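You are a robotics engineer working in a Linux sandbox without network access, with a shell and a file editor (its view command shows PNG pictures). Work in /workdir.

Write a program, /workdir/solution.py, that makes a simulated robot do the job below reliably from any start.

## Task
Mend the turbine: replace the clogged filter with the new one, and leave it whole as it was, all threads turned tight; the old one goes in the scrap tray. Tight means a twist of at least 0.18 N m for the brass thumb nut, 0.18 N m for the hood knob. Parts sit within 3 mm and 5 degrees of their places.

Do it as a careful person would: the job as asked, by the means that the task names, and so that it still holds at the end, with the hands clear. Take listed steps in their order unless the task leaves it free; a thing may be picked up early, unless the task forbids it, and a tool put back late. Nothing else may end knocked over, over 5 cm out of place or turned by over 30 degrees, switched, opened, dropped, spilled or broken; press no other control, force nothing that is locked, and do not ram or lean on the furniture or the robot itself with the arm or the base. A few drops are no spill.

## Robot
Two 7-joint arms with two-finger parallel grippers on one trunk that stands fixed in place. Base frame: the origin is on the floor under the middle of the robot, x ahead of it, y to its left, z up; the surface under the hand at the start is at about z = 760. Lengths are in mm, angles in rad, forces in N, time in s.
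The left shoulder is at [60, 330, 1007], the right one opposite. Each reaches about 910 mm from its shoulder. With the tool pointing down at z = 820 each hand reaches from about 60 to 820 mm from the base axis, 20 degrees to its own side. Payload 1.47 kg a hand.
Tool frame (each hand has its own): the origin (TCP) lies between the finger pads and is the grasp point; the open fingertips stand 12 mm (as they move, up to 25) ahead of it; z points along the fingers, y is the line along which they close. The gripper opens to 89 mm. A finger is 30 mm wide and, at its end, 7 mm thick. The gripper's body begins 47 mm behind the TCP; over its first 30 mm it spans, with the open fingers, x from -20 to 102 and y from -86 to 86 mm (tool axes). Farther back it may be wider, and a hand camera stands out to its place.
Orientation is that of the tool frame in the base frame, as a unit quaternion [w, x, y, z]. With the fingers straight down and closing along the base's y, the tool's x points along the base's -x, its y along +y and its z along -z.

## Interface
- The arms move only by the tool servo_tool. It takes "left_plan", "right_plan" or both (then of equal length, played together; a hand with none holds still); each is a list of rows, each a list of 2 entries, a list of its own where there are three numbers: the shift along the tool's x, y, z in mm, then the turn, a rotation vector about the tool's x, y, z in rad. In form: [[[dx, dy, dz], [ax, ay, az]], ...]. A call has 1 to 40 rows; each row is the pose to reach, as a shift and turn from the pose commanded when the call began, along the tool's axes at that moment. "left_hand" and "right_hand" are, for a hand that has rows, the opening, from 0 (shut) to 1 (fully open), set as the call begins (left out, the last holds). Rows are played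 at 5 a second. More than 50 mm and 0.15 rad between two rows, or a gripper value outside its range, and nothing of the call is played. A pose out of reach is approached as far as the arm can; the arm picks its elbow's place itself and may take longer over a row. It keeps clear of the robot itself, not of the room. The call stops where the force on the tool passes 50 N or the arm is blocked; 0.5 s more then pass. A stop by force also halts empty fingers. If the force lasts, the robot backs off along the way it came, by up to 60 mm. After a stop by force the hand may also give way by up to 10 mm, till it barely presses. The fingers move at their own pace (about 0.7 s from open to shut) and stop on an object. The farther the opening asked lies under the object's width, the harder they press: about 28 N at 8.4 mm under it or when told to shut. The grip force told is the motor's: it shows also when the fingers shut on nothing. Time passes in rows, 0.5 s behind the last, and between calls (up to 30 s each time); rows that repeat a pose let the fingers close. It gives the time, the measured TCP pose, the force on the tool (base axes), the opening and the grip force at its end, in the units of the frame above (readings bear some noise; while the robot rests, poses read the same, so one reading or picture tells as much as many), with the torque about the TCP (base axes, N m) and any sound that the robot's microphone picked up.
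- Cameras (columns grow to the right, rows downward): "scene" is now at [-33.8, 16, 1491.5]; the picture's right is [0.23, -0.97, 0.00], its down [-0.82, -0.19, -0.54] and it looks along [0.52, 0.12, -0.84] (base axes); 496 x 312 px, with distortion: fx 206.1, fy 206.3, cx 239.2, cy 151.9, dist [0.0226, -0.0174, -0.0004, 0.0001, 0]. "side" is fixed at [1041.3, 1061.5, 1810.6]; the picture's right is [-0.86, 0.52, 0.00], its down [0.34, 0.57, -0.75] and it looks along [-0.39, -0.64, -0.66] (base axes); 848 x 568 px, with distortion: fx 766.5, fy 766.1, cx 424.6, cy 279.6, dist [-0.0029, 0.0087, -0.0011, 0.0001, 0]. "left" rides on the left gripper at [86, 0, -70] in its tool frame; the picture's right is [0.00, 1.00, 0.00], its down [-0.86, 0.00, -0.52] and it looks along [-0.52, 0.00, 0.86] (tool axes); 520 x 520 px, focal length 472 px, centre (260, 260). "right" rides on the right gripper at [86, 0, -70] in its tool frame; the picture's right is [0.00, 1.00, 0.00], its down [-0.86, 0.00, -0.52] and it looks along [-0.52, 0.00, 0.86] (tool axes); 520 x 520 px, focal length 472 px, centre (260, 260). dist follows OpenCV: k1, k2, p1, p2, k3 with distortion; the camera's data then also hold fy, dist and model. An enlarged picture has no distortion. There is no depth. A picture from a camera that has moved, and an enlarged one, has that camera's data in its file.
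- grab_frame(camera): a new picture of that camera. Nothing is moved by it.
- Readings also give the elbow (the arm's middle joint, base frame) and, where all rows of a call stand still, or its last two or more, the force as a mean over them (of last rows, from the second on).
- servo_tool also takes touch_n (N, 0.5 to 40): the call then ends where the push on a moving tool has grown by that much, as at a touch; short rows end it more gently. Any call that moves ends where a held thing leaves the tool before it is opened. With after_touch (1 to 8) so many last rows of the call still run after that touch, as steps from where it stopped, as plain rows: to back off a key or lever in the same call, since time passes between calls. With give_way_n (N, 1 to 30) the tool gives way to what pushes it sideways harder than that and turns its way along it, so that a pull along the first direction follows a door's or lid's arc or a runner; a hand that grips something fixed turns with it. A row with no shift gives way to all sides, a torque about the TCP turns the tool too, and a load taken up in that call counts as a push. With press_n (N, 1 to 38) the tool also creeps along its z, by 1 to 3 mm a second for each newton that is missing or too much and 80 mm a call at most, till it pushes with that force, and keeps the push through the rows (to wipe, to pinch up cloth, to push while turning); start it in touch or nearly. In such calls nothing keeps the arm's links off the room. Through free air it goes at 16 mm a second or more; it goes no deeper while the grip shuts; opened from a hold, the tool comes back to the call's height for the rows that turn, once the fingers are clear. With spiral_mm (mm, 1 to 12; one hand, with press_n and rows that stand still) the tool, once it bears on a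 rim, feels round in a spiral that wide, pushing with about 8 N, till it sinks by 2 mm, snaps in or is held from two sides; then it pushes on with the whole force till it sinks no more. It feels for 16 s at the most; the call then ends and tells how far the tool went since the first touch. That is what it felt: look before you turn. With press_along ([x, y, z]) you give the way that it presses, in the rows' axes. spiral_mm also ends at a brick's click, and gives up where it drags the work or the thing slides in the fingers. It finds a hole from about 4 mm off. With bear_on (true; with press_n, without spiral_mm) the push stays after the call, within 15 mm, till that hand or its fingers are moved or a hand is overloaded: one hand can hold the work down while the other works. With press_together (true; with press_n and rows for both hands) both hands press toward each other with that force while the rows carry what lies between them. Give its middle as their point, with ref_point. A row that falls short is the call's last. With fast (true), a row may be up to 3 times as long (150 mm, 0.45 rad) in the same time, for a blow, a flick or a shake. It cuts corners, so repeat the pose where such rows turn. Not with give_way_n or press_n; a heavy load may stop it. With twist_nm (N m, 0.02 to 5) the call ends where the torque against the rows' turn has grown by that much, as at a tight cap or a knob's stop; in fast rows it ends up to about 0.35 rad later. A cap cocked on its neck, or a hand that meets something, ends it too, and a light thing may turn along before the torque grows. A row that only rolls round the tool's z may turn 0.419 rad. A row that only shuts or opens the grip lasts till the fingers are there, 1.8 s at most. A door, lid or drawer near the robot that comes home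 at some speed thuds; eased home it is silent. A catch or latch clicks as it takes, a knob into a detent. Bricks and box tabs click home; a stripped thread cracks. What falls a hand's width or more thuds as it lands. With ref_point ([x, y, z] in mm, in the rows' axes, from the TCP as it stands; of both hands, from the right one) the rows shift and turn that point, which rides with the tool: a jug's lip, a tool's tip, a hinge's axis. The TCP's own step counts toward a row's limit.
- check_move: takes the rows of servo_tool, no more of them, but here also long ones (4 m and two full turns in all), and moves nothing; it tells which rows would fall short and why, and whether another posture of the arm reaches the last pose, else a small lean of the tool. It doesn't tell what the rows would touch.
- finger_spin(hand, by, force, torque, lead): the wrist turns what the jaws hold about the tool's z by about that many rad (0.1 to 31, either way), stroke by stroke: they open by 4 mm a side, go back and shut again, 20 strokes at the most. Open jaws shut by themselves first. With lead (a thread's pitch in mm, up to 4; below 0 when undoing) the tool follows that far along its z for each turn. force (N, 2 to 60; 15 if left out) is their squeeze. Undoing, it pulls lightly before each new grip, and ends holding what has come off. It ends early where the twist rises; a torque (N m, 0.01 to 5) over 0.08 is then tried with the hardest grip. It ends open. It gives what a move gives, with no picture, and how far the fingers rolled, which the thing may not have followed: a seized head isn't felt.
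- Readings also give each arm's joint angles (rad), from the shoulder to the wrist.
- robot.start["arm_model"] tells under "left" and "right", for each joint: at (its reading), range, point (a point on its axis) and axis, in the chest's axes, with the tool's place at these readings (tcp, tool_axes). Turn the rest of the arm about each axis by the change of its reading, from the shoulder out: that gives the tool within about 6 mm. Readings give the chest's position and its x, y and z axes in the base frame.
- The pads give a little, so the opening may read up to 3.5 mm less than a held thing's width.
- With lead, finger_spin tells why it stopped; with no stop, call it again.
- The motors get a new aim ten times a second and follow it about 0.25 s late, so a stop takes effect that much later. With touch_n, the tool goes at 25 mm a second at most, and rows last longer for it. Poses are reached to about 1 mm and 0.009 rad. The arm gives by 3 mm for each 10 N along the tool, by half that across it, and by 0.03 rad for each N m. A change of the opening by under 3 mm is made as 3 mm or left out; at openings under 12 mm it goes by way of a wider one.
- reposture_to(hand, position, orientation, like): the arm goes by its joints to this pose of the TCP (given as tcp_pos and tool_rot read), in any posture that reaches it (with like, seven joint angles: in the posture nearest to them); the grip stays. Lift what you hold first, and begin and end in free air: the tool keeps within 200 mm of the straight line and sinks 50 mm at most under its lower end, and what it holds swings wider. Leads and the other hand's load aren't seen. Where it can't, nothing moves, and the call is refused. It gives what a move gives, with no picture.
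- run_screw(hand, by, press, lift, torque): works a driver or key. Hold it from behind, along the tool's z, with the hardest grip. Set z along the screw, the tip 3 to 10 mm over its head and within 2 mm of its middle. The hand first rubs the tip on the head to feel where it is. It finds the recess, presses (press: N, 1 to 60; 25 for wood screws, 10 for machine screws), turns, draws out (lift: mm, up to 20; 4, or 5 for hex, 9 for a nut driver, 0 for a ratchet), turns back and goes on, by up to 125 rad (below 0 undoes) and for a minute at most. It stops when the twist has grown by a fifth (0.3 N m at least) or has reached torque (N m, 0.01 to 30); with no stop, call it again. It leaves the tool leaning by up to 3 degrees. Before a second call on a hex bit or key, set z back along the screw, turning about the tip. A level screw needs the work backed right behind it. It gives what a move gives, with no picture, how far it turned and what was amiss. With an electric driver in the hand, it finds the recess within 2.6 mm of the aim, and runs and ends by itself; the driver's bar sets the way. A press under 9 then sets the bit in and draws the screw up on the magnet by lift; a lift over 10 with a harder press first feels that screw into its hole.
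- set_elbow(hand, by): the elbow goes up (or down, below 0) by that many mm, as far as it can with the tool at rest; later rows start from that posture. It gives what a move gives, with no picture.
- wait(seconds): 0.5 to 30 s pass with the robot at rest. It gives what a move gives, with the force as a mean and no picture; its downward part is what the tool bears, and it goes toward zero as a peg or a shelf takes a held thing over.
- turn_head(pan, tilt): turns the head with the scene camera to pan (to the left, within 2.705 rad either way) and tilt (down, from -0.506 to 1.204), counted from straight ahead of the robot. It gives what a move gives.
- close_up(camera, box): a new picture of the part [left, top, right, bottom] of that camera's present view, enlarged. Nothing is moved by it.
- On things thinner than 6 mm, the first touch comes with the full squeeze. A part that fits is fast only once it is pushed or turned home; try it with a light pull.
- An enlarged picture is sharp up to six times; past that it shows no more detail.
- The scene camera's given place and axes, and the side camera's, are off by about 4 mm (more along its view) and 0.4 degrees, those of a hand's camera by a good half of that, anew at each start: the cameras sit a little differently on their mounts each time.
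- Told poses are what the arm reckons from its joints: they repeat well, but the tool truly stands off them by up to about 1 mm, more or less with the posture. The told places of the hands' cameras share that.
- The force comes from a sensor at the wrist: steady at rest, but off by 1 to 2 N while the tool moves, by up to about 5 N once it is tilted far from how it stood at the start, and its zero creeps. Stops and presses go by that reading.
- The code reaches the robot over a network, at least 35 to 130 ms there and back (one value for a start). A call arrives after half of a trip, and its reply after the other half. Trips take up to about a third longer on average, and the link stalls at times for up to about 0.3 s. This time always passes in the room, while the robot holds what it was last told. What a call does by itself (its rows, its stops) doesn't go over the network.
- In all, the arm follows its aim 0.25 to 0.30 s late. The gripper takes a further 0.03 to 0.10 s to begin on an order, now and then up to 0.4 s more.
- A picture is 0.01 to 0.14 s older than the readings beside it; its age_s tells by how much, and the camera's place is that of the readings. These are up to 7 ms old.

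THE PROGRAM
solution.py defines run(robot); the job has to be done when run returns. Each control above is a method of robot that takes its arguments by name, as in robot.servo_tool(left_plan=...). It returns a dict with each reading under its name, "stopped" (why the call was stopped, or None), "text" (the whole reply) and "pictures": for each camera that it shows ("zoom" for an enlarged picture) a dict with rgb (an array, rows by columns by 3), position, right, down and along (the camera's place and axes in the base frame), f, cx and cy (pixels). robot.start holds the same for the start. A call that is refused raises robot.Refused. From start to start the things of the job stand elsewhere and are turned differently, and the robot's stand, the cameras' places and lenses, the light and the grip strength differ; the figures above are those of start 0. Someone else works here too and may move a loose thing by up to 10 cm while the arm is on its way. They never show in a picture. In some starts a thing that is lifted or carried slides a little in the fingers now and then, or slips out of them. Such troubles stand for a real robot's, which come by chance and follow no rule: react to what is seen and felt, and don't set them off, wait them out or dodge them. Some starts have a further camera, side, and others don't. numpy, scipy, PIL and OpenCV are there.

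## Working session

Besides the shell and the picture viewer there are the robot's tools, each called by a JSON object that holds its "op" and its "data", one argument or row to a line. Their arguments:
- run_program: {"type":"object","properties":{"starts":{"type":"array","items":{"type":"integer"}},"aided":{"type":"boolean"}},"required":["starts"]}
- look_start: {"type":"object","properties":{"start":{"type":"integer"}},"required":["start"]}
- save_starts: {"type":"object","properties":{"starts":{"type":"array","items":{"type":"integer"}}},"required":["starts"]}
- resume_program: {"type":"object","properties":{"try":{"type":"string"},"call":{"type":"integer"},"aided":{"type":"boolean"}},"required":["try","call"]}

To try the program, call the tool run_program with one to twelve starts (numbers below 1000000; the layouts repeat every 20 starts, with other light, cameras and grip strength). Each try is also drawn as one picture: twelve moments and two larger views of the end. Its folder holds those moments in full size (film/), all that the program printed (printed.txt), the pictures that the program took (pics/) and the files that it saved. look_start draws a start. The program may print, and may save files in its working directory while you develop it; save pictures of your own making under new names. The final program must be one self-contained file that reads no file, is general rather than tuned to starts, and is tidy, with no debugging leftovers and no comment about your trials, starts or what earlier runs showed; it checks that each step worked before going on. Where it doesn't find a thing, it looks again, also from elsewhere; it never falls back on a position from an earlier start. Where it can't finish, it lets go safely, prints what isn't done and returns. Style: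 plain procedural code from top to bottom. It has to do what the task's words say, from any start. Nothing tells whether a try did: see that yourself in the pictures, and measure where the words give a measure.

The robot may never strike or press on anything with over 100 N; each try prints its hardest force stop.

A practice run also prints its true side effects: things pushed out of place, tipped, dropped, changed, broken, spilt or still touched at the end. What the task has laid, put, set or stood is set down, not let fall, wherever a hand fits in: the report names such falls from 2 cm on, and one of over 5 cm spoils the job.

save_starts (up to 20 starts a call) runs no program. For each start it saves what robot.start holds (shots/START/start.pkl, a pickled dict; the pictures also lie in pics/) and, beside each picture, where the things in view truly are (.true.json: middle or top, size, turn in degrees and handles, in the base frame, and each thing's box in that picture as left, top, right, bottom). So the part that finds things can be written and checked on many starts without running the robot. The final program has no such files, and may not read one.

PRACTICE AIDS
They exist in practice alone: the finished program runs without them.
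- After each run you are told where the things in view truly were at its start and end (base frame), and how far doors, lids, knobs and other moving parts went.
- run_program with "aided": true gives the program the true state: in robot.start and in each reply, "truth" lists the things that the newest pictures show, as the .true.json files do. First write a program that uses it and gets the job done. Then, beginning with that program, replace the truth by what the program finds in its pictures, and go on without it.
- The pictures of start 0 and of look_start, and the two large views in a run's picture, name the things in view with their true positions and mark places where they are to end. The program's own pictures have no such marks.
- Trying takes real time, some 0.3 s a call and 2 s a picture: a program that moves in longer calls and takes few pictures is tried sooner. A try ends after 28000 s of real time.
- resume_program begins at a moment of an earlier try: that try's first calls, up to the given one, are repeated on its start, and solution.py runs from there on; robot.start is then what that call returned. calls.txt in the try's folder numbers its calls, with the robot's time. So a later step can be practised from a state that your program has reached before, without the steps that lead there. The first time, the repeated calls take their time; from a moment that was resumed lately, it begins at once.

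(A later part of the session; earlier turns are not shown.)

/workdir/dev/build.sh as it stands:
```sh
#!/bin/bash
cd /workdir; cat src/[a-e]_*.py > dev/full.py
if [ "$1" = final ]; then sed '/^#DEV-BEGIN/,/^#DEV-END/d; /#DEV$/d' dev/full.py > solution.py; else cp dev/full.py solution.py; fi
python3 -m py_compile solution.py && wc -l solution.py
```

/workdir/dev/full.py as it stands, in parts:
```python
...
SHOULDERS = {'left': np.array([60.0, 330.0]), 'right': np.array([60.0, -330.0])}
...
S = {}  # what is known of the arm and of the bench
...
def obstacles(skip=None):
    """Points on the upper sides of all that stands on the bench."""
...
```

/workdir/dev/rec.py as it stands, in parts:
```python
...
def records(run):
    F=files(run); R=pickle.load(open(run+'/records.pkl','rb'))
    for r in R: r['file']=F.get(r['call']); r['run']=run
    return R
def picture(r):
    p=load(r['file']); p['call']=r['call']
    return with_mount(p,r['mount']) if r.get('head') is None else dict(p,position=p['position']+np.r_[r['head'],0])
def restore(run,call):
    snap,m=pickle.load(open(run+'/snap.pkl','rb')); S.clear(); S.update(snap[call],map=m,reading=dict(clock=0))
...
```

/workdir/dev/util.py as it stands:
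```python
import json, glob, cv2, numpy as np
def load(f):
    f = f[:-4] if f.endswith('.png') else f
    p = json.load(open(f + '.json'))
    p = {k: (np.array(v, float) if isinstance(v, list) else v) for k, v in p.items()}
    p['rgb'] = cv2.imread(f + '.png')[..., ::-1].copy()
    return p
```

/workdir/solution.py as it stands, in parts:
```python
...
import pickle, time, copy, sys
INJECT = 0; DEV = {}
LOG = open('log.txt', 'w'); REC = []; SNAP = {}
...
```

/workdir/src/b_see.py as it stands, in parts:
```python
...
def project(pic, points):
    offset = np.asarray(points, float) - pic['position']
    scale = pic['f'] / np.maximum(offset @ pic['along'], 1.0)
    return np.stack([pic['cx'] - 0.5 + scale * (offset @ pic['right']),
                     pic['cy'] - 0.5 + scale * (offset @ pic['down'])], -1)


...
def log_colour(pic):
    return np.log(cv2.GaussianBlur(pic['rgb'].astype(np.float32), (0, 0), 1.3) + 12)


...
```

```bash
cd /workdir; cat > /tmp/t.py <<'E'
import sys; sys.path.insert(0,'/workdir/dev')
from rec import *
full.note=lambda *a: None
for run,call in (('036_start67',134),('036_start78',107)):
    run='/workdir/runs/'+run
    r=[r for r in records(run) if r['call']==call][0]; restore(run,call-1); p=picture(r)
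    print(r['result'],r['near'],S.get('edge'),S['loose'],S['racks'],S['leaflet'])
    u,v=project(p,r['result'][:3]).astype(int); print(u,v)
    L=log_colour(p)[v-12:v+13:3,u-12:u+13:3]; print((np.minimum(L[...,0],L[...,1])-L[...,2]).round(2))
E
python3 /tmp/t.py; grep -n "far nut" runs/036_start67/log.txt
```

```text
[ 386.6  -379.86  766.4     0.      0.  ] [ 507.62 -109.22  841.4     0.      0.  ] 364.5 {'new filter': array([369.33, -72.34, 782.5 ,   0.  ,   0.  ]), 'knob': array([ 447.27, -409.56,  768.72,    0.  ,    0.85]), 'hood': array([ 567.19, -433.84,  809.02,    0.  ,    1.17]), 'nut': array([ 507.62, -109.22,  841.4 ,    0.  ,    0.  ])} 678.013393 [482.75 332.46   0.05]
249 209
[[0.59 0.73 0.76 0.81 0.82 0.81 0.79 0.79 0.71]
 [0.71 0.78 0.84 0.87 0.86 0.86 0.87 0.84 0.77]
 [0.8  0.85 0.88 0.88 0.86 0.86 0.88 0.88 0.87]
 [0.87 0.87 0.87 0.8  0.74 0.76 0.85 0.9  0.89]
 [0.89 0.87 0.79 0.61 0.38 0.45 0.71 0.86 0.9 ]
 [0.89 0.85 0.81 0.53 0.3  0.33 0.63 0.83 0.89]
 [0.91 0.85 0.89 0.99 0.77 0.79 0.99 0.83 0.91]
 [0.91 0.9  0.87 1.11 1.17 1.22 0.97 0.87 0.92]
 [0.9  0.93 0.9  0.84 0.81 0.86 0.87 0.92 0.92]]
[451.68 -61.4  810.54   2.47  -0.57] [532.31  37.65 809.5    0.     0.  ] 407.25 {'new filter': array([450.16, 221.65, 782.5 ,   0.  ,   0.  ]), 'knob': array([464.23,  -2.2 , 768.72,   0.  ,  -1.91]), 'hood': array([532.31,  37.65, 809.5 ,   0.  ,   0.  ])} 715.669643 [570.99 523.95  -0.02]
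265 241
[[ 0.   -0.   -0.    0.01  0.01  0.01  0.    0.    0.  ]
 [-0.   -0.   -0.   -0.   -0.   -0.01 -0.   -0.   -0.  ]
 [-0.01 -0.   -0.   -0.   -0.   -0.01 -0.   -0.    0.  ]
 [-0.    0.    0.   -0.   -0.   -0.    0.   -0.    0.  ]
 [ 0.   -0.   -0.    0.    0.    0.01  0.02  0.02  0.03]
 [ 0.01 -0.   -0.    0.    0.01  0.02  0.03  0.02  0.03]
 [ 0.01  0.    0.   -0.    0.   -0.    0.    0.    0.  ]
 [ 0.    0.   -0.   -0.   -0.   -0.    0.    0.    0.  ]
 [ 0.   -0.   -0.   -0.   -0.   -0.    0.    0.    0.  ]]
115:#116 539s far nut pic 116 [ 369.92 -246.92  766.4     0.      0.  ] support 0.0 TRUE [388.0, -379.0, 766.0] tilt 180 z [760.0, 773.0]
120:#119 541s far nut pic 119 [ 369.92 -246.92  766.4     0.      0.  ] support 0.0 TRUE [388.0, -379.0, 766.0] tilt 180 z [760.0, 773.0]
125:#122 547s far nut pic 122 [ 369.92 -246.92  766.4     0.      0.  ] support 0.0 TRUE [388.0, -379.0, 766.0] tilt 180 z [760.0, 773.0]
130:#125 556s far nut pic 125 [ 369.92 -246.92  766.4     0.      0.  ] support 0.0 TRUE [388.0, -379.0, 766.0] tilt 180 z [760.0, 773.0]
150:#134 565s far nut pic 134 [ 386.6  -379.86  766.4     0.      0.  ] support 0.8 TRUE [388.0, -379.0, 766.0] tilt 180 z [760.0, 773.0]
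309:#267 831s far nut pic 267 [ 470.93 -505.8   766.4     0.      0.  ] support 0.79 TRUE [472.0, -505.0, 766.0] tilt 180 z [760.0, 773.0]
345:#296 903s far nut pic 296 [ 466.06 -503.04  773.6     1.57   -0.05] support 0.64 TRUE [467.0, -502.0, 773.0] tilt 90 z [754.0, 792.0]
365:#311 931s far nut pic 311 [ 469.78 -506.06  766.4     0.      0.  ] support 0.79 TRUE [471.0, -505.0, 766.0] tilt 0 z [760.0, 773.0]
```

```bash
cd /workdir; dev/build.sh; sed -i 's/^INJECT = 0/INJECT = 2/' solution.py; cat dev/summ.py; cat dev/show.sh
```

```text
1290 solution.py
import sys,glob,re,pickle,numpy as np
np.set_printoptions(suppress=True,precision=1,linewidth=200)
for a in sys.argv[1:]:
  for run in sorted(glob.glob('/workdir/runs/'+a)):
    R=pickle.load(open(run+'/records.pkl','rb')); L=open(run+'/log.txt').read().splitlines()
    mins={}
    for r in R: mins.setdefault(r['tag'],[]).append((round(float(r['support']),2),r['name'],r['call']))
    print(run.split('/')[-1],' '.join('%s %.2f %s#%d;'%(t,*min(v)) for t,v in mins.items()))
    for r in R:
        if r['tag']=='held' and (abs(r['result'][3])>.04 or abs(r['result'][0])>2.8 or abs(r['result'][2])>2.2):
            print('    held',r['name'],r['call'],r['result'][:3],'%.2f'%r['result'][3],'%.2f'%r['support'])
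    far={}
    for l in L:
        m=re.search(r'touch (.*) (True|False) dz (\S+)',l)
        if m and (abs(float(m.group(3)))>1.8 or m.group(2)=='False'): print('   ',l[:150])
        m=re.search(r'(set down|tight) .* dz (\S+)',l)
        if m and abs(float(m.group(2)))>2: print('   ',l[:150])
        if 'SETBACK' in l or 'spiral' in l or 'left the tool' in l: print('   ',l[:200])
    for r in R:
        if r['tag']=='far' and 'near' in r and np.linalg.norm(r['near'][:2]-r['result'][:2])>6: print('    moved',r['name'],r['call'],r['near'],r['result'])
#!/bin/bash
# show.sh [run] : the notes of a run, briefly
r=$(ls -d /workdir/runs/${1:-*} | tail -1); echo $r
grep -v "^   #\|  tilt \| case \| tip \| calib " $r/log.txt | sed 's/np.float64//; s/array//; s/ pic [0-9]*//; s/  */ /g; s/support //; s/ z \[.*//' | cut -c1-150
```

{"op": "run_program", "data": {
  "starts": [64,80,84,98,93,82,86,89,92,96,97,95],
  "aided": true
}}

```text
start 64: the program ran to its end; ended at 696 s after 189 calls; force stops 0; side effects: none; picture: runs/037_start64/film.png
truly, at the start (base frame, mm): new filter middle [452.0, 84.0, 782.0], turned -172.0 degrees; filter hood middle [575.0, 70.0, 884.0], turned -90.0 degrees; hood knob middle [575.0, 70.0, 942.0], turned -90.0 degrees; scrap tray top [590.0, -120.0, 764.0], turned -90.0 degrees; spray turbine middle [575.0, 77.0, 851.0], turned -90.0 degrees
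truly, at the end (base frame, mm): new filter middle [452.0, 84.0, 782.0], turned -172.0 degrees; filter plate middle [575.0, 70.0, 891.0], turned -98.0 degrees; filter hood middle [460.0, -176.0, 809.0], turned -115.0 degrees; brass thumb nut middle [436.0, -7.0, 766.0], turned 161.0 degrees; hood knob middle [460.0, -56.0, 768.0], turned 103.0 degrees; clogged filter middle [575.0, 70.0, 861.0], turned -90.0 degrees; scrap tray top [590.0, -120.0, 764.0], turned -90.0 degrees
Setback: there is no free place for the plate
Setback: there is no free place for the plate
Setback: there is no free place for the plate
Setback: there is no free place for the plate
Setback: there is no free place for the plate
Setback: there is no free place for the plate
Setback: there is no free place for the plate
Setback: there is no free place for the plate
Setback: there is no free place for the plate
Setback: there is no free place for the plate
Setback: there is no free place for the plate
Setback: there is no free place for the plate
Setback: the plate slipped from the fingers
Setback: there is no free place for the plate
Setback: there is no free place for the plate
Setback: there is no free place for the plate
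Not done: remove the plate, scrap the old filter, install the new filter, install the plate, install the nut, install the hood, install the knob, check the old filter

start 80: the program ran to its end; ended at 1272 s after 345 calls; force stops 0; side effects: none; picture: runs/037_start80/film.png
truly, at the start (base frame, mm): new filter middle [409.0, 217.0, 782.0], turned 162.0 degrees; filter hood middle [425.0, 70.0, 884.0], turned -90.0 degrees; hood knob middle [425.0, 70.0, 942.0], turned -90.0 degrees; scrap tray top [440.0, -120.0, 764.0], turned -90.0 degrees; rack pole middle [584.0, 268.0, 874.0], turned -152.0 degrees; spray turbine middle [425.0, 77.0, 851.0], turned -90.0 degrees; spray turbine leaflet middle [419.0, 480.0, 893.0], turned -90.0 degrees; rack pole middle [598.0, 92.0, 874.0], turned 161.0 degrees
truly, at the end (base frame, mm): new filter middle [425.0, 70.0, 861.0], turned -58.0 degrees; filter hood middle [425.0, 70.0, 884.0], turned -91.0 degrees; hood knob middle [425.0, 70.0, 942.0], turned -52.0 degrees; clogged filter middle [443.0, -119.0, 786.0], turned -86.0 degrees; scrap tray top [440.0, -120.0, 764.0], turned -90.0 degrees; spray turbine leaflet middle [419.0, 480.0, 893.0], turned -90.0 degrees
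Setback: the plate slipped from the fingers
Setback: the arm fell short
Setback: the arm fell short
Setback: the nut slipped from the fingers
Done.

start 84: the program ran to its end; ended at 757 s after 210 calls; force stops 0; side effects: none; picture: runs/037_start84/film.png
truly, at the start (base frame, mm): new filter middle [452.0, 84.0, 782.0], turned -172.0 degrees; filter hood middle [575.0, 70.0, 884.0], turned -90.0 degrees; hood knob middle [575.0, 70.0, 942.0], turned -90.0 degrees; scrap tray top [590.0, -120.0, 764.0], turned -90.0 degrees; spray turbine middle [575.0, 77.0, 851.0], turned -90.0 degrees; spray turbine leaflet middle [554.0, 458.0, 893.0], turned -96.0 degrees
truly, at the end (base frame, mm): new filter middle [452.0, 84.0, 782.0], turned -172.0 degrees; filter plate middle [576.0, 70.0, 891.0], turned -97.0 degrees; filter hood middle [460.0, -173.0, 809.0], turned -115.0 degrees; brass thumb nut middle [436.0, -4.0, 766.0], turned -17.0 degrees; hood knob middle [460.0, -52.0, 768.0], turned -70.0 degrees; clogged filter middle [575.0, 70.0, 861.0], turned -90.0 degrees; scrap tray top [590.0, -120.0, 764.0], turned -90.0 degrees
Setback: the knob slipped from the fingers
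Setback: there is no free place for the plate
Setback: there is no free place for the plate
Setback: there is no free place for the plate
Setback: there is no free place for the plate
Setback: there is no free place for the plate
Setback: there is no free place for the plate
Setback: there is no free place for the plate
Setback: there is no free place for the plate
Setback: there is no free place for the plate
Setback: there is no free place for the plate
Setback: there is no free place for the plate
Setback: there is no free place for the plate
Setback: there is no free place for the plate
Setback: there is no free place for the plate
Setback: there is no free place for the plate
Setback: there is no free place for the plate
Setback: there is no free place for the plate
Setback: there is no free place for the plate
Not done: remove the plate, scrap the old filter, install the new filter, install the plate, install the nut, install the hood, install the knob, check the old filter

start 98: the program ran to its end; ended at 1337 s after 360 calls; force stops 0; side effects: none; picture: runs/037_start98/film.png
truly, at the start (base frame, mm): new filter middle [447.0, 224.0, 782.0], turned -1.0 degrees; filter hood middle [575.0, 120.0, 884.0], turned -90.0 degrees; hood knob middle [575.0, 120.0, 942.0], turned -90.0 degrees; scrap tray top [590.0, -70.0, 764.0], turned -90.0 degrees; scrap tray middle [590.0, -70.0, 772.0], turned -90.0 degrees
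truly, at the end (base frame, mm): new filter middle [575.0, 120.0, 861.0], turned -22.0 degrees; filter hood middle [575.0, 120.0, 884.0], turned -91.0 degrees; hood knob middle [575.0, 120.0, 942.0], turned -56.0 degrees; clogged filter middle [592.0, -71.0, 786.0], turned -116.0 degrees; scrap tray top [590.0, -70.0, 764.0], turned -90.0 degrees
Setback: the nut slipped from the fingers
Setback: the new filter slipped from the fingers
Setback: the nut did not catch its thread
Done.

start 93: the program ran to its end; ended at 755 s after 228 calls; force stops 0; side effects: none; picture: runs/037_start93/film.png
truly, at the start (base frame, mm): new filter middle [453.0, 220.0, 782.0], turned 178.0 degrees; filter hood middle [475.0, 70.0, 884.0], turned -90.0 degrees; hood knob middle [475.0, 70.0, 942.0], turned -90.0 degrees; scrap tray top [490.0, -120.0, 764.0], turned -90.0 degrees; scrap tray middle [490.0, -120.0, 772.0], turned -90.0 degrees; spray turbine middle [475.0, 77.0, 851.0], turned -90.0 degrees
truly, at the end (base frame, mm): new filter middle [453.0, 220.0, 782.0], turned 178.0 degrees; filter plate middle [531.0, -398.0, 767.0], turned 137.0 degrees; filter hood middle [519.0, -267.0, 809.0], turned 165.0 degrees; brass thumb nut middle [434.0, -350.0, 766.0], turned -67.0 degrees; hood knob middle [399.0, -255.0, 768.0], turned 156.0 degrees; clogged filter middle [489.0, -120.0, 786.0], turned -85.0 degrees; scrap tray top [490.0, -120.0, 764.0], turned -90.0 degrees; spray turbine leaflet middle [476.0, 480.0, 893.0], turned -94.0 degrees
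Setback: the nut slipped from the fingers
Setback: the arm fell short
Setback: the arm fell short
Setback: the arm fell short
Setback: the arm fell short
Setback: the arm fell short
Setback: the arm fell short
Not done: install the new filter, install the plate, install the nut, install the hood, install the knob, check the old filter

start 82: the program ran to its end; ended at 815 s after 257 calls; force stops 0; side effects: none; picture: runs/037_start82/film.png
truly, at the start (base frame, mm): new filter middle [412.0, 164.0, 782.0], turned 92.0 degrees; filter hood middle [525.0, 70.0, 884.0], turned -90.0 degrees; hood knob middle [525.0, 70.0, 942.0], turned -90.0 degrees; scrap tray top [540.0, -120.0, 764.0], turned -90.0 degrees; spray turbine middle [525.0, 77.0, 851.0], turned -90.0 degrees
truly, at the end (base frame, mm): new filter middle [525.0, 70.0, 861.0], turned 101.0 degrees; filter plate middle [549.0, -425.0, 767.0], turned 45.0 degrees; filter hood middle [567.0, -271.0, 809.0], turned -78.0 degrees; brass thumb nut middle [483.0, -343.0, 766.0], turned -166.0 degrees; hood knob middle [447.0, -259.0, 768.0], turned 154.0 degrees; clogged filter middle [540.0, -119.0, 786.0], turned -107.0 degrees; scrap tray top [540.0, -120.0, 764.0], turned -90.0 degrees; rack pole middle [754.0, -399.0, 874.0], turned -27.0 degrees; scrap tray middle [540.0, -120.0, 772.0], turned -90.0 degrees; spray turbine leaflet middle [485.0, 427.0, 893.0], turned -88.0 degrees
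Setback: the old filter slipped from the fingers
Setback: the fingers did not close on the new filter
Setback: the plate slipped from the fingers
Setback: the arm fell short
Setback: the arm fell short
Setback: the arm fell short
Setback: the arm fell short
Setback: the arm fell short
Not done: install the plate, install the nut, install the hood, install the knob, check the old filter

start 86: the program ran to its end; ended at 1493 s after 617 calls; force stops 0; side effects: none; picture: runs/037_start86/film.png
truly, at the start (base frame, mm): new filter middle [352.0, -114.0, 782.0], turned 174.0 degrees; filter hood middle [475.0, -30.0, 884.0], turned -90.0 degrees; hood knob middle [475.0, -30.0, 942.0], turned -90.0 degrees; scrap tray top [490.0, -220.0, 764.0], turned -90.0 degrees; scrap tray middle [490.0, -220.0, 772.0], turned -90.0 degrees; rack pole middle [634.0, 168.0, 874.0], turned -152.0 degrees; spray turbine middle [475.0, -23.0, 851.0], turned -90.0 degrees
truly, at the end (base frame, mm): new filter middle [475.0, -30.0, 861.0], turned 129.0 degrees; filter plate middle [442.0, -64.0, 863.0], turned -48.0 degrees; filter hood middle [557.0, -424.0, 809.0], turned -159.0 degrees; brass thumb nut middle [434.0, -454.0, 766.0], turned 22.0 degrees; hood knob middle [397.0, -358.0, 768.0], turned 139.0 degrees; clogged filter middle [490.0, -219.0, 786.0], turned -65.0 degrees; scrap tray top [490.0, -220.0, 764.0], turned -90.0 degrees; spray turbine leaflet middle [429.0, 367.0, 893.0], turned -85.0 degrees
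Setback: the new filter slipped from the fingers
Setback: the plate slipped from the fingers
Setback: the plate was not found
Setback: the arm fell short
Setback: the plate was not found
Setback: the arm fell short
Setback: the arm fell short
Not done: install the plate, install the nut, install the hood, install the knob, check the old filter

start 89: the program ran to its end; ended at 903 s after 242 calls; force stops 0; side effects: none; picture: runs/037_start89/film.png
truly, at the start (base frame, mm): new filter middle [414.0, 117.0, 782.0], turned -166.0 degrees; filter hood middle [525.0, 20.0, 884.0], turned -90.0 degrees; hood knob middle [525.0, 20.0, 942.0], turned -90.0 degrees; scrap tray top [540.0, -170.0, 764.0], turned -90.0 degrees
truly, at the end (base frame, mm): new filter middle [414.0, 117.0, 782.0], turned -166.0 degrees; filter plate middle [410.0, -209.0, 767.0], turned -117.0 degrees; filter hood middle [579.0, -400.0, 809.0], turned 76.0 degrees; brass thumb nut middle [458.0, -400.0, 766.0], turned -79.0 degrees; hood knob middle [495.0, -316.0, 768.0], turned 146.0 degrees; clogged filter middle [541.0, -97.0, 795.0], turned -103.0 degrees; scrap tray top [540.0, -170.0, 764.0], turned -90.0 degrees
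Setback: the plate slipped from the fingers
Setback: the old filter slipped from the fingers
Setback: the arm fell short
Setback: the arm fell short
Setback: the arm fell short
Setback: the arm fell short
Setback: the arm fell short
Not done: scrap the old filter, install the new filter, install the plate, install the nut, install the hood, install the knob, check the old filter

start 92: the program ran to its end; ended at 862 s after 284 calls; force stops 0; side effects: none; picture: runs/037_start92/film.png
truly, at the start (base frame, mm): new filter middle [406.0, 54.0, 782.0], turned -3.0 degrees; filter hood middle [525.0, 20.0, 884.0], turned -90.0 degrees; hood knob middle [525.0, 20.0, 942.0], turned -90.0 degrees; scrap tray top [540.0, -170.0, 764.0], turned -90.0 degrees; spray turbine middle [525.0, 27.0, 851.0], turned -90.0 degrees; rack pole middle [684.0, 218.0, 874.0], turned -152.0 degrees; scrap tray middle [540.0, -170.0, 772.0], turned -90.0 degrees; rack pole middle [698.0, 42.0, 874.0], turned 161.0 degrees; spray turbine leaflet middle [491.0, 440.0, 893.0], turned -90.0 degrees
truly, at the end (base frame, mm): new filter middle [526.0, 20.0, 861.0], turned 21.0 degrees; filter plate middle [526.0, 19.0, 891.0], turned -90.0 degrees; filter hood middle [507.0, -320.0, 809.0], turned -126.0 degrees; brass thumb nut middle [591.0, -393.0, 766.0], turned 128.0 degrees; hood knob middle [425.0, -161.0, 768.0], turned -66.0 degrees; clogged filter middle [539.0, -169.0, 786.0], turned -73.0 degrees; scrap tray top [540.0, -170.0, 764.0], turned -90.0 degrees; spray turbine leaflet middle [491.0, 440.0, 893.0], turned -90.0 degrees
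Setback: the knob slipped from the fingers
Setback: the nut slipped from the fingers
Setback: the arm fell short
Setback: the arm fell short
Setback: the arm fell short
Setback: the arm fell short
Setback: the arm fell short
Setback: the arm fell short
Not done: install the nut, install the hood, install the knob, check the old filter

start 96: the program ran to its end; ended at 1077 s after 293 calls; force stops 0; side effects: none; picture: runs/037_start96/film.png
truly, at the start (base frame, mm): new filter middle [506.0, -10.0, 782.0], turned -23.0 degrees; filter hood middle [625.0, -30.0, 884.0], turned -90.0 degrees; hood knob middle [625.0, -30.0, 942.0], turned -90.0 degrees; scrap tray top [640.0, -220.0, 764.0], turned -90.0 degrees; spray turbine leaflet middle [607.0, 351.0, 893.0], turned -82.0 degrees; spray turbine middle [625.0, -23.0, 851.0], turned -90.0 degrees
truly, at the end (base frame, mm): new filter middle [506.0, -10.0, 782.0], turned -23.0 degrees; filter plate middle [548.0, -563.0, 767.0], turned -143.0 degrees; filter hood middle [631.0, -467.0, 809.0], turned -131.0 degrees; brass thumb nut middle [511.0, -167.0, 766.0], turned 152.0 degrees; hood knob middle [571.0, -371.0, 768.0], turned 139.0 degrees; clogged filter middle [642.0, -146.0, 795.0], turned -104.0 degrees; scrap tray top [640.0, -221.0, 764.0], turned -90.0 degrees
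Setback: the old filter slipped from the fingers
Setback: the arm fell short
Setback: the arm fell short
Setback: the arm fell short
Setback: the arm fell short
Setback: the arm fell short
Not done: scrap the old filter, install the new filter, install the plate, install the nut, install the hood, install the knob, check the old filter

start 97: the program ran to its end; ended at 1486 s after 615 calls; force stops 0; side effects: none; picture: runs/037_start97/film.png
truly, at the start (base frame, mm): new filter middle [462.0, 116.0, 782.0], turned -114.0 degrees; filter hood middle [525.0, -30.0, 884.0], turned -90.0 degrees; hood knob middle [525.0, -30.0, 942.0], turned -90.0 degrees; scrap tray top [540.0, -220.0, 764.0], turned -90.0 degrees; spray turbine middle [525.0, -23.0, 851.0], turned -90.0 degrees; scrap tray middle [540.0, -220.0, 772.0], turned -90.0 degrees
truly, at the end (base frame, mm): new filter middle [525.0, -30.0, 861.0], turned 21.0 degrees; filter plate middle [525.0, -31.0, 891.0], turned 140.0 degrees; filter hood middle [568.0, -383.0, 809.0], turned -163.0 degrees; brass thumb nut middle [356.0, -66.0, 773.0], turned -141.0 degrees; hood knob middle [448.0, -359.0, 768.0], turned 140.0 degrees; clogged filter middle [539.0, -219.0, 786.0], turned -64.0 degrees; scrap tray top [540.0, -220.0, 764.0], turned -90.0 degrees; spray turbine leaflet middle [495.0, 381.0, 893.0], turned -90.0 degrees
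Setback: the arm fell short
Setback: the plate slipped from the fingers
Setback: the nut slipped from the fingers
Setback: the arm fell short
Setback: the arm fell short
Setback: the arm fell short
Setback: the arm fell short
Setback: the arm fell short
Not done: install the nut, install the hood, install the knob, check the old filter

start 95: the program ran to its end; ended at 1261 s after 330 calls; force stops 0; side effects: none; picture: runs/037_start95/film.png
truly, at the start (base frame, mm): new filter middle [504.0, 37.0, 782.0], turned 19.0 degrees; filter hood middle [625.0, -80.0, 884.0], turned -90.0 degrees; hood knob middle [625.0, -80.0, 942.0], turned -90.0 degrees; scrap tray top [640.0, -270.0, 764.0], turned -90.0 degrees; spray turbine middle [625.0, -73.0, 851.0], turned -90.0 degrees; spray turbine leaflet middle [589.0, 332.0, 893.0], turned -91.0 degrees
truly, at the end (base frame, mm): new filter middle [625.0, -80.0, 861.0], turned 30.0 degrees; filter hood middle [625.0, -80.0, 884.0], turned -90.0 degrees; hood knob middle [625.0, -80.0, 942.0], turned -72.0 degrees; clogged filter middle [639.0, -269.0, 786.0], turned -62.0 degrees; scrap tray top [640.0, -270.0, 764.0], turned -90.0 degrees
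Setback: the new filter slipped from the fingers
Setback: the plate slipped from the fingers
Done.
```

```bash
cd /workdir; for s in 80 93 82 89 92 96 97 86; do echo == $s; grep -B2 "fell short" runs/037_start$s/log.txt | grep -v "^--" | head -7 | cut -c1-230; done
```

```text
== 80
#156 634s far new filter pic 156 [497.49 301.7  787.85   1.57  -3.14] support 0.41 TRUE [409.0, 217.0, 782.0] tilt 0 z [760.0, 805.0]
   #157 640s servo  [435.3, 248.1, 1050.7] j7 0.04 F [0.1, -0.4, 0.3] Tz 0.0 w 88.8  
#157 640s SETBACK the arm fell short
#174 666s far new filter pic 174 [507.58 294.74 787.85   1.57   1.55] support 0.31 TRUE [409.0, 217.0, 782.0] tilt 0 z [760.0, 805.0]
   #175 670s servo  [478.8, 280.2, 1067.3] j7 -1.38 F [-0.2, -0.3, 0.1] Tz -0.01 w 88.8  
#175 670s SETBACK the arm fell short
== 93
#169 647s far new filter pic 169 [454.95 221.35 782.5    0.     0.  ] support 0.35 TRUE [453.0, 220.0, 782.0] tilt 0 z [760.0, 805.0]
   #170 654s servo  [459.2, 228.1, 1032.2] j7 1.27 F [0.0, 1.1, -0.6] Tz -0.01 w 88.8  
#170 654s SETBACK the arm fell short
#180 665s far new filter pic 180 [453.21 220.1  782.5    0.     0.  ] support 0.34 TRUE [453.0, 220.0, 782.0] tilt 0 z [760.0, 805.0]
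   #181 672s servo  [459.2, 227.5, 1033.3] j7 1.28 F [0.0, 0.6, 0.0] Tz -0.01 w 88.8  
#181 672s SETBACK the arm fell short
#191 684s far new filter pic 191 [453.95 220.35 782.5    0.     0.  ] support 0.38 TRUE [453.0, 220.0, 782.0] tilt 0 z [760.0, 805.0]
== 82
   #237 791s servo  [560.1, -423.3, 830.0] j7 0.68 F [1.5, -1.2, -1.2] Tz 0.27 w 88.7  {'hardest press of base, trunk or arm so far': '56 N', 'stops so far': 1}
   #238 794s servo  [620.7, -415.2, 982.5] j7 2.91 F [0.4, -0.4, -1.0] Tz 0.02 w 88.7  {'hardest press of base, trunk or arm so far': '56 N', 'stops so far': 1}
#238 794s SETBACK the arm fell short
   #241 797s servo  [619.7, -416.3, 989.7] j7 2.92 F [0.5, -0.1, -0.9] Tz 0.0 w 88.7  {'hardest press of base, trunk or arm so far': '56 N', 'stops so far': 1}
   #242 798s servo  [600.1, -319.8, 1002.3] j7 2.97 F [0.4, -0.4, -0.4] Tz 0.01 w 88.7  {'hardest press of base, trunk or arm so far': '56 N', 'stops so far': 1}
#242 798s SETBACK the arm fell short
   #245 802s servo  [599.4, -321.3, 1026.8] j7 2.98 F [0.4, -0.2, -0.5] Tz 0.01 w 88.7  {'hardest press of base, trunk or arm so far': '56 N', 'stops so far': 1}
== 89
#222 870s far old filter pic 222 [610.76 194.99 787.85   1.57  -1.82] support 0.33 TRUE [541.0, -97.0, 795.0] tilt 39 z [757.0, 833.0]
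   #223 879s servo  [509.6, 210.6, 1057.4] j7 -0.52 F [0.5, 0.1, -0.4] Tz 0.01 w 88.3  
#223 879s SETBACK the arm fell short
   #226 882s servo  [508.2, 209.0, 1064.6] j7 -0.52 F [0.5, 0.1, -0.5] Tz 0.01 w 88.3  
   #227 884s servo  [552.0, 195.3, 1065.2] j7 -0.22 F [0.8, 0.2, -0.6] Tz 0.01 w 88.3  
#227 884s SETBACK the arm fell short
   #230 887s servo  [551.2, 194.5, 1069.7] j7 -0.23 F [0.7, 0.3, -0.6] Tz 0.01 w 88.3  
== 92
   #260 833s servo  [591.6, -391.2, 977.9] j7 1.17 F [0.8, 0.3, 0.2] Tz -0.01 w 88.4  
   #261 837s servo  [544.7, 11.4, 1135.1] j7 0.48 F [0.7, 0.1, -0.1] Tz 0.0 w 88.4  
#261 837s SETBACK the arm fell short
   #264 840s servo  [544.4, 10.3, 1138.9] j7 0.47 F [0.5, 0.4, 0.0] Tz -0.01 w 88.4  
   #265 841s servo  [543.5, 10.3, 1138.9] j7 0.47 F [0.4, 0.5, 0.1] Tz -0.01 w 88.4  
#265 841s SETBACK the arm fell short
   #268 844s servo  [543.7, 8.8, 1143.3] j7 0.45 F [0.6, 0.4, -0.1] Tz -0.01 w 88.4  
== 96
#173 720s far old filter pic 173 [746.25 188.41 787.85   1.57  -3.01] support 0.33 
   #174 726s servo  [680.3, 90.9, 1030.1] j7 -0.17 F [-1.0, 1.0, -0.2] Tz -0.06 w 88.9  
#174 726s SETBACK the arm fell short
#185 779s far old filter pic 185 [632.49 -24.01 857.5    0.     0.  ] support 0.36 TRUE [642.0, -146.0, 795.0] tilt 37 z [757.0, 832.0]
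   #186 786s servo  [628.9, -22.9, 1072.7] j7 0.06 F [-0.4, 0.0, -0.8] Tz 0.01 w 88.9  
#186 786s SETBACK the arm fell short
#281 1056s far old filter pic 281 [728.71 172.14 787.85   1.57  -1.74] support 0.34 TRUE [642.0, -146.0, 795.0] tilt 37 z [757.0, 832.0]
== 97
#147 614s far new filter pic 147 [556.9  145.27 787.85   1.57  -3.12] support 0.28 TRUE [462.0, 116.0, 782.0] tilt 0 z [760.0, 805.0]
   #148 619s servo  [508.8, 153.4, 1041.5] j7 -0.03 F [-0.9, -0.1, 0.4] Tz 0.02 w 88.8  
#148 619s SETBACK the arm fell short
   #307 910s servo  [480.4, -227.0, 1000.0] j7 -2.17 F [-1.5, 0.2, 0.5] Tz 0.02 w 88.8  
   #308 914s servo  [518.5, 203.3, 1068.1] j7 0.07 F [-1.2, 0.1, 0.5] Tz -0.03 w 88.8  
#308 914s SETBACK the arm fell short
   #384 1052s servo  [480.4, -227.5, 1000.4] j7 -1.85 F [-1.6, 0.6, 0.0] Tz 0.02 w 88.8  
== 86
   #362 1028s servo  [431.2, -225.8, 1000.6] j7 -1.07 F [0.2, -0.8, 0.5] Tz 0.01 w 88.8  
   #363 1033s servo  [474.8, 220.9, 1065.2] j7 0.14 F [0.4, -0.4, 0.4] Tz 0.0 w 88.8  
#363 1033s SETBACK the arm fell short
   #529 1326s servo  [475.4, 224.7, 1065.1] j7 0.09 F [0.3, -0.1, 0.7] Tz 0.01 w 88.8  
   #530 1328s servo  [469.1, 223.7, 1065.3] j7 -0.13 F [0.2, -0.2, 0.8] Tz 0.02 w 88.8  
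#530 1328s SETBACK the arm fell short
#613 1482s far plate pic 613 [520.18 211.61 767.     3.14   0.  ] support 0.31 
```

```bash
cd /workdir; grep "set down" runs/025_start44/log.txt runs/037_start98/log.txt runs/036_start64/log.txt | cut -c1-120; cat > /tmp/map.py <<'E'
import sys; sys.path.insert(0,'/workdir/dev')
from rec import *
ims=[]
for a in sys.argv[1:]:
    run,call=a.split(':'); restore('/workdir/runs/'+run,int(call))
    im=np.zeros((520,1000,3),np.uint8); P=lambda xy:(int(500-xy[1]),int(800-xy[0]))
    for x,y,e in S['map']: cv2.circle(im,P((x,y)),5,(int(min(e,80)*3),)*3,-1)
    for p in obstacles(): cv2.circle(im,P(p),1,(0,200,255),-1)
    for h in SHOULDERS:
        for r in (690,720): cv2.circle(im,P(SHOULDERS[h]),r,(255,100,0) if h=='left' else (0,0,255))
    ims.append(im)
cv2.imwrite('/workdir/v1.png',np.vstack(ims))
E
python3 /tmp/map.py 037_start64:120 037_start98:150
```

```text
runs/025_start44/log.txt:#55 259s set down knob [462.88 -68.35 760.  ] dz -0.31
runs/025_start44/log.txt:#73 293s set down hood [ 462.88 -200.35  760.  ] dz -0.51
runs/025_start44/log.txt:#102 571s set down nut [438.88  -8.35 760.  ] dz 0.47
runs/025_start44/log.txt:#120 607s set down plate [ 450.88 -116.35  760.  ] dz -0.45
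runs/025_start44/log.txt:#140 648s set down old filter [ 591.72 -121.04  764.  ] dz -0.52
runs/037_start98/log.txt:#55 272s set down knob [460.43  -0.39 760.  ] dz 0.23 tilt 0.0
runs/037_start98/log.txt:#73 307s set down hood [ 460.43 -120.39  760.  ] dz -0.45 tilt 0.0
runs/037_start98/log.txt:#123 588s set down plate [448.43  71.61 760.  ] dz -0.33 tilt 0.0
runs/037_start98/log.txt:#143 631s set down old filter [592.56 -69.11 764.  ] dz -0.61 tilt 0.0
runs/037_start98/log.txt:#246 833s set down nut [448.43 119.61 760.  ] dz -1.0 tilt 1.94
runs/037_start98/log.txt:#266 867s set down nut [448.43 119.61 760.  ] dz -1.0 tilt 0.67
runs/036_start64/log.txt:#55 266s set down knob [460.56 -55.34 760.  ] dz -0.37 tilt 0.0
runs/036_start64/log.txt:#73 300s set down hood [ 460.56 -187.34  760.  ] dz 0.24 tilt 0.0
runs/036_start64/log.txt:#97 530s set down nut [436.56   4.66 760.  ] dz 0.63 tilt 0.0
runs/036_start64/log.txt:#131 606s set down plate [ 472.56 -295.34  760.  ] dz -0.22 tilt 0.0
```

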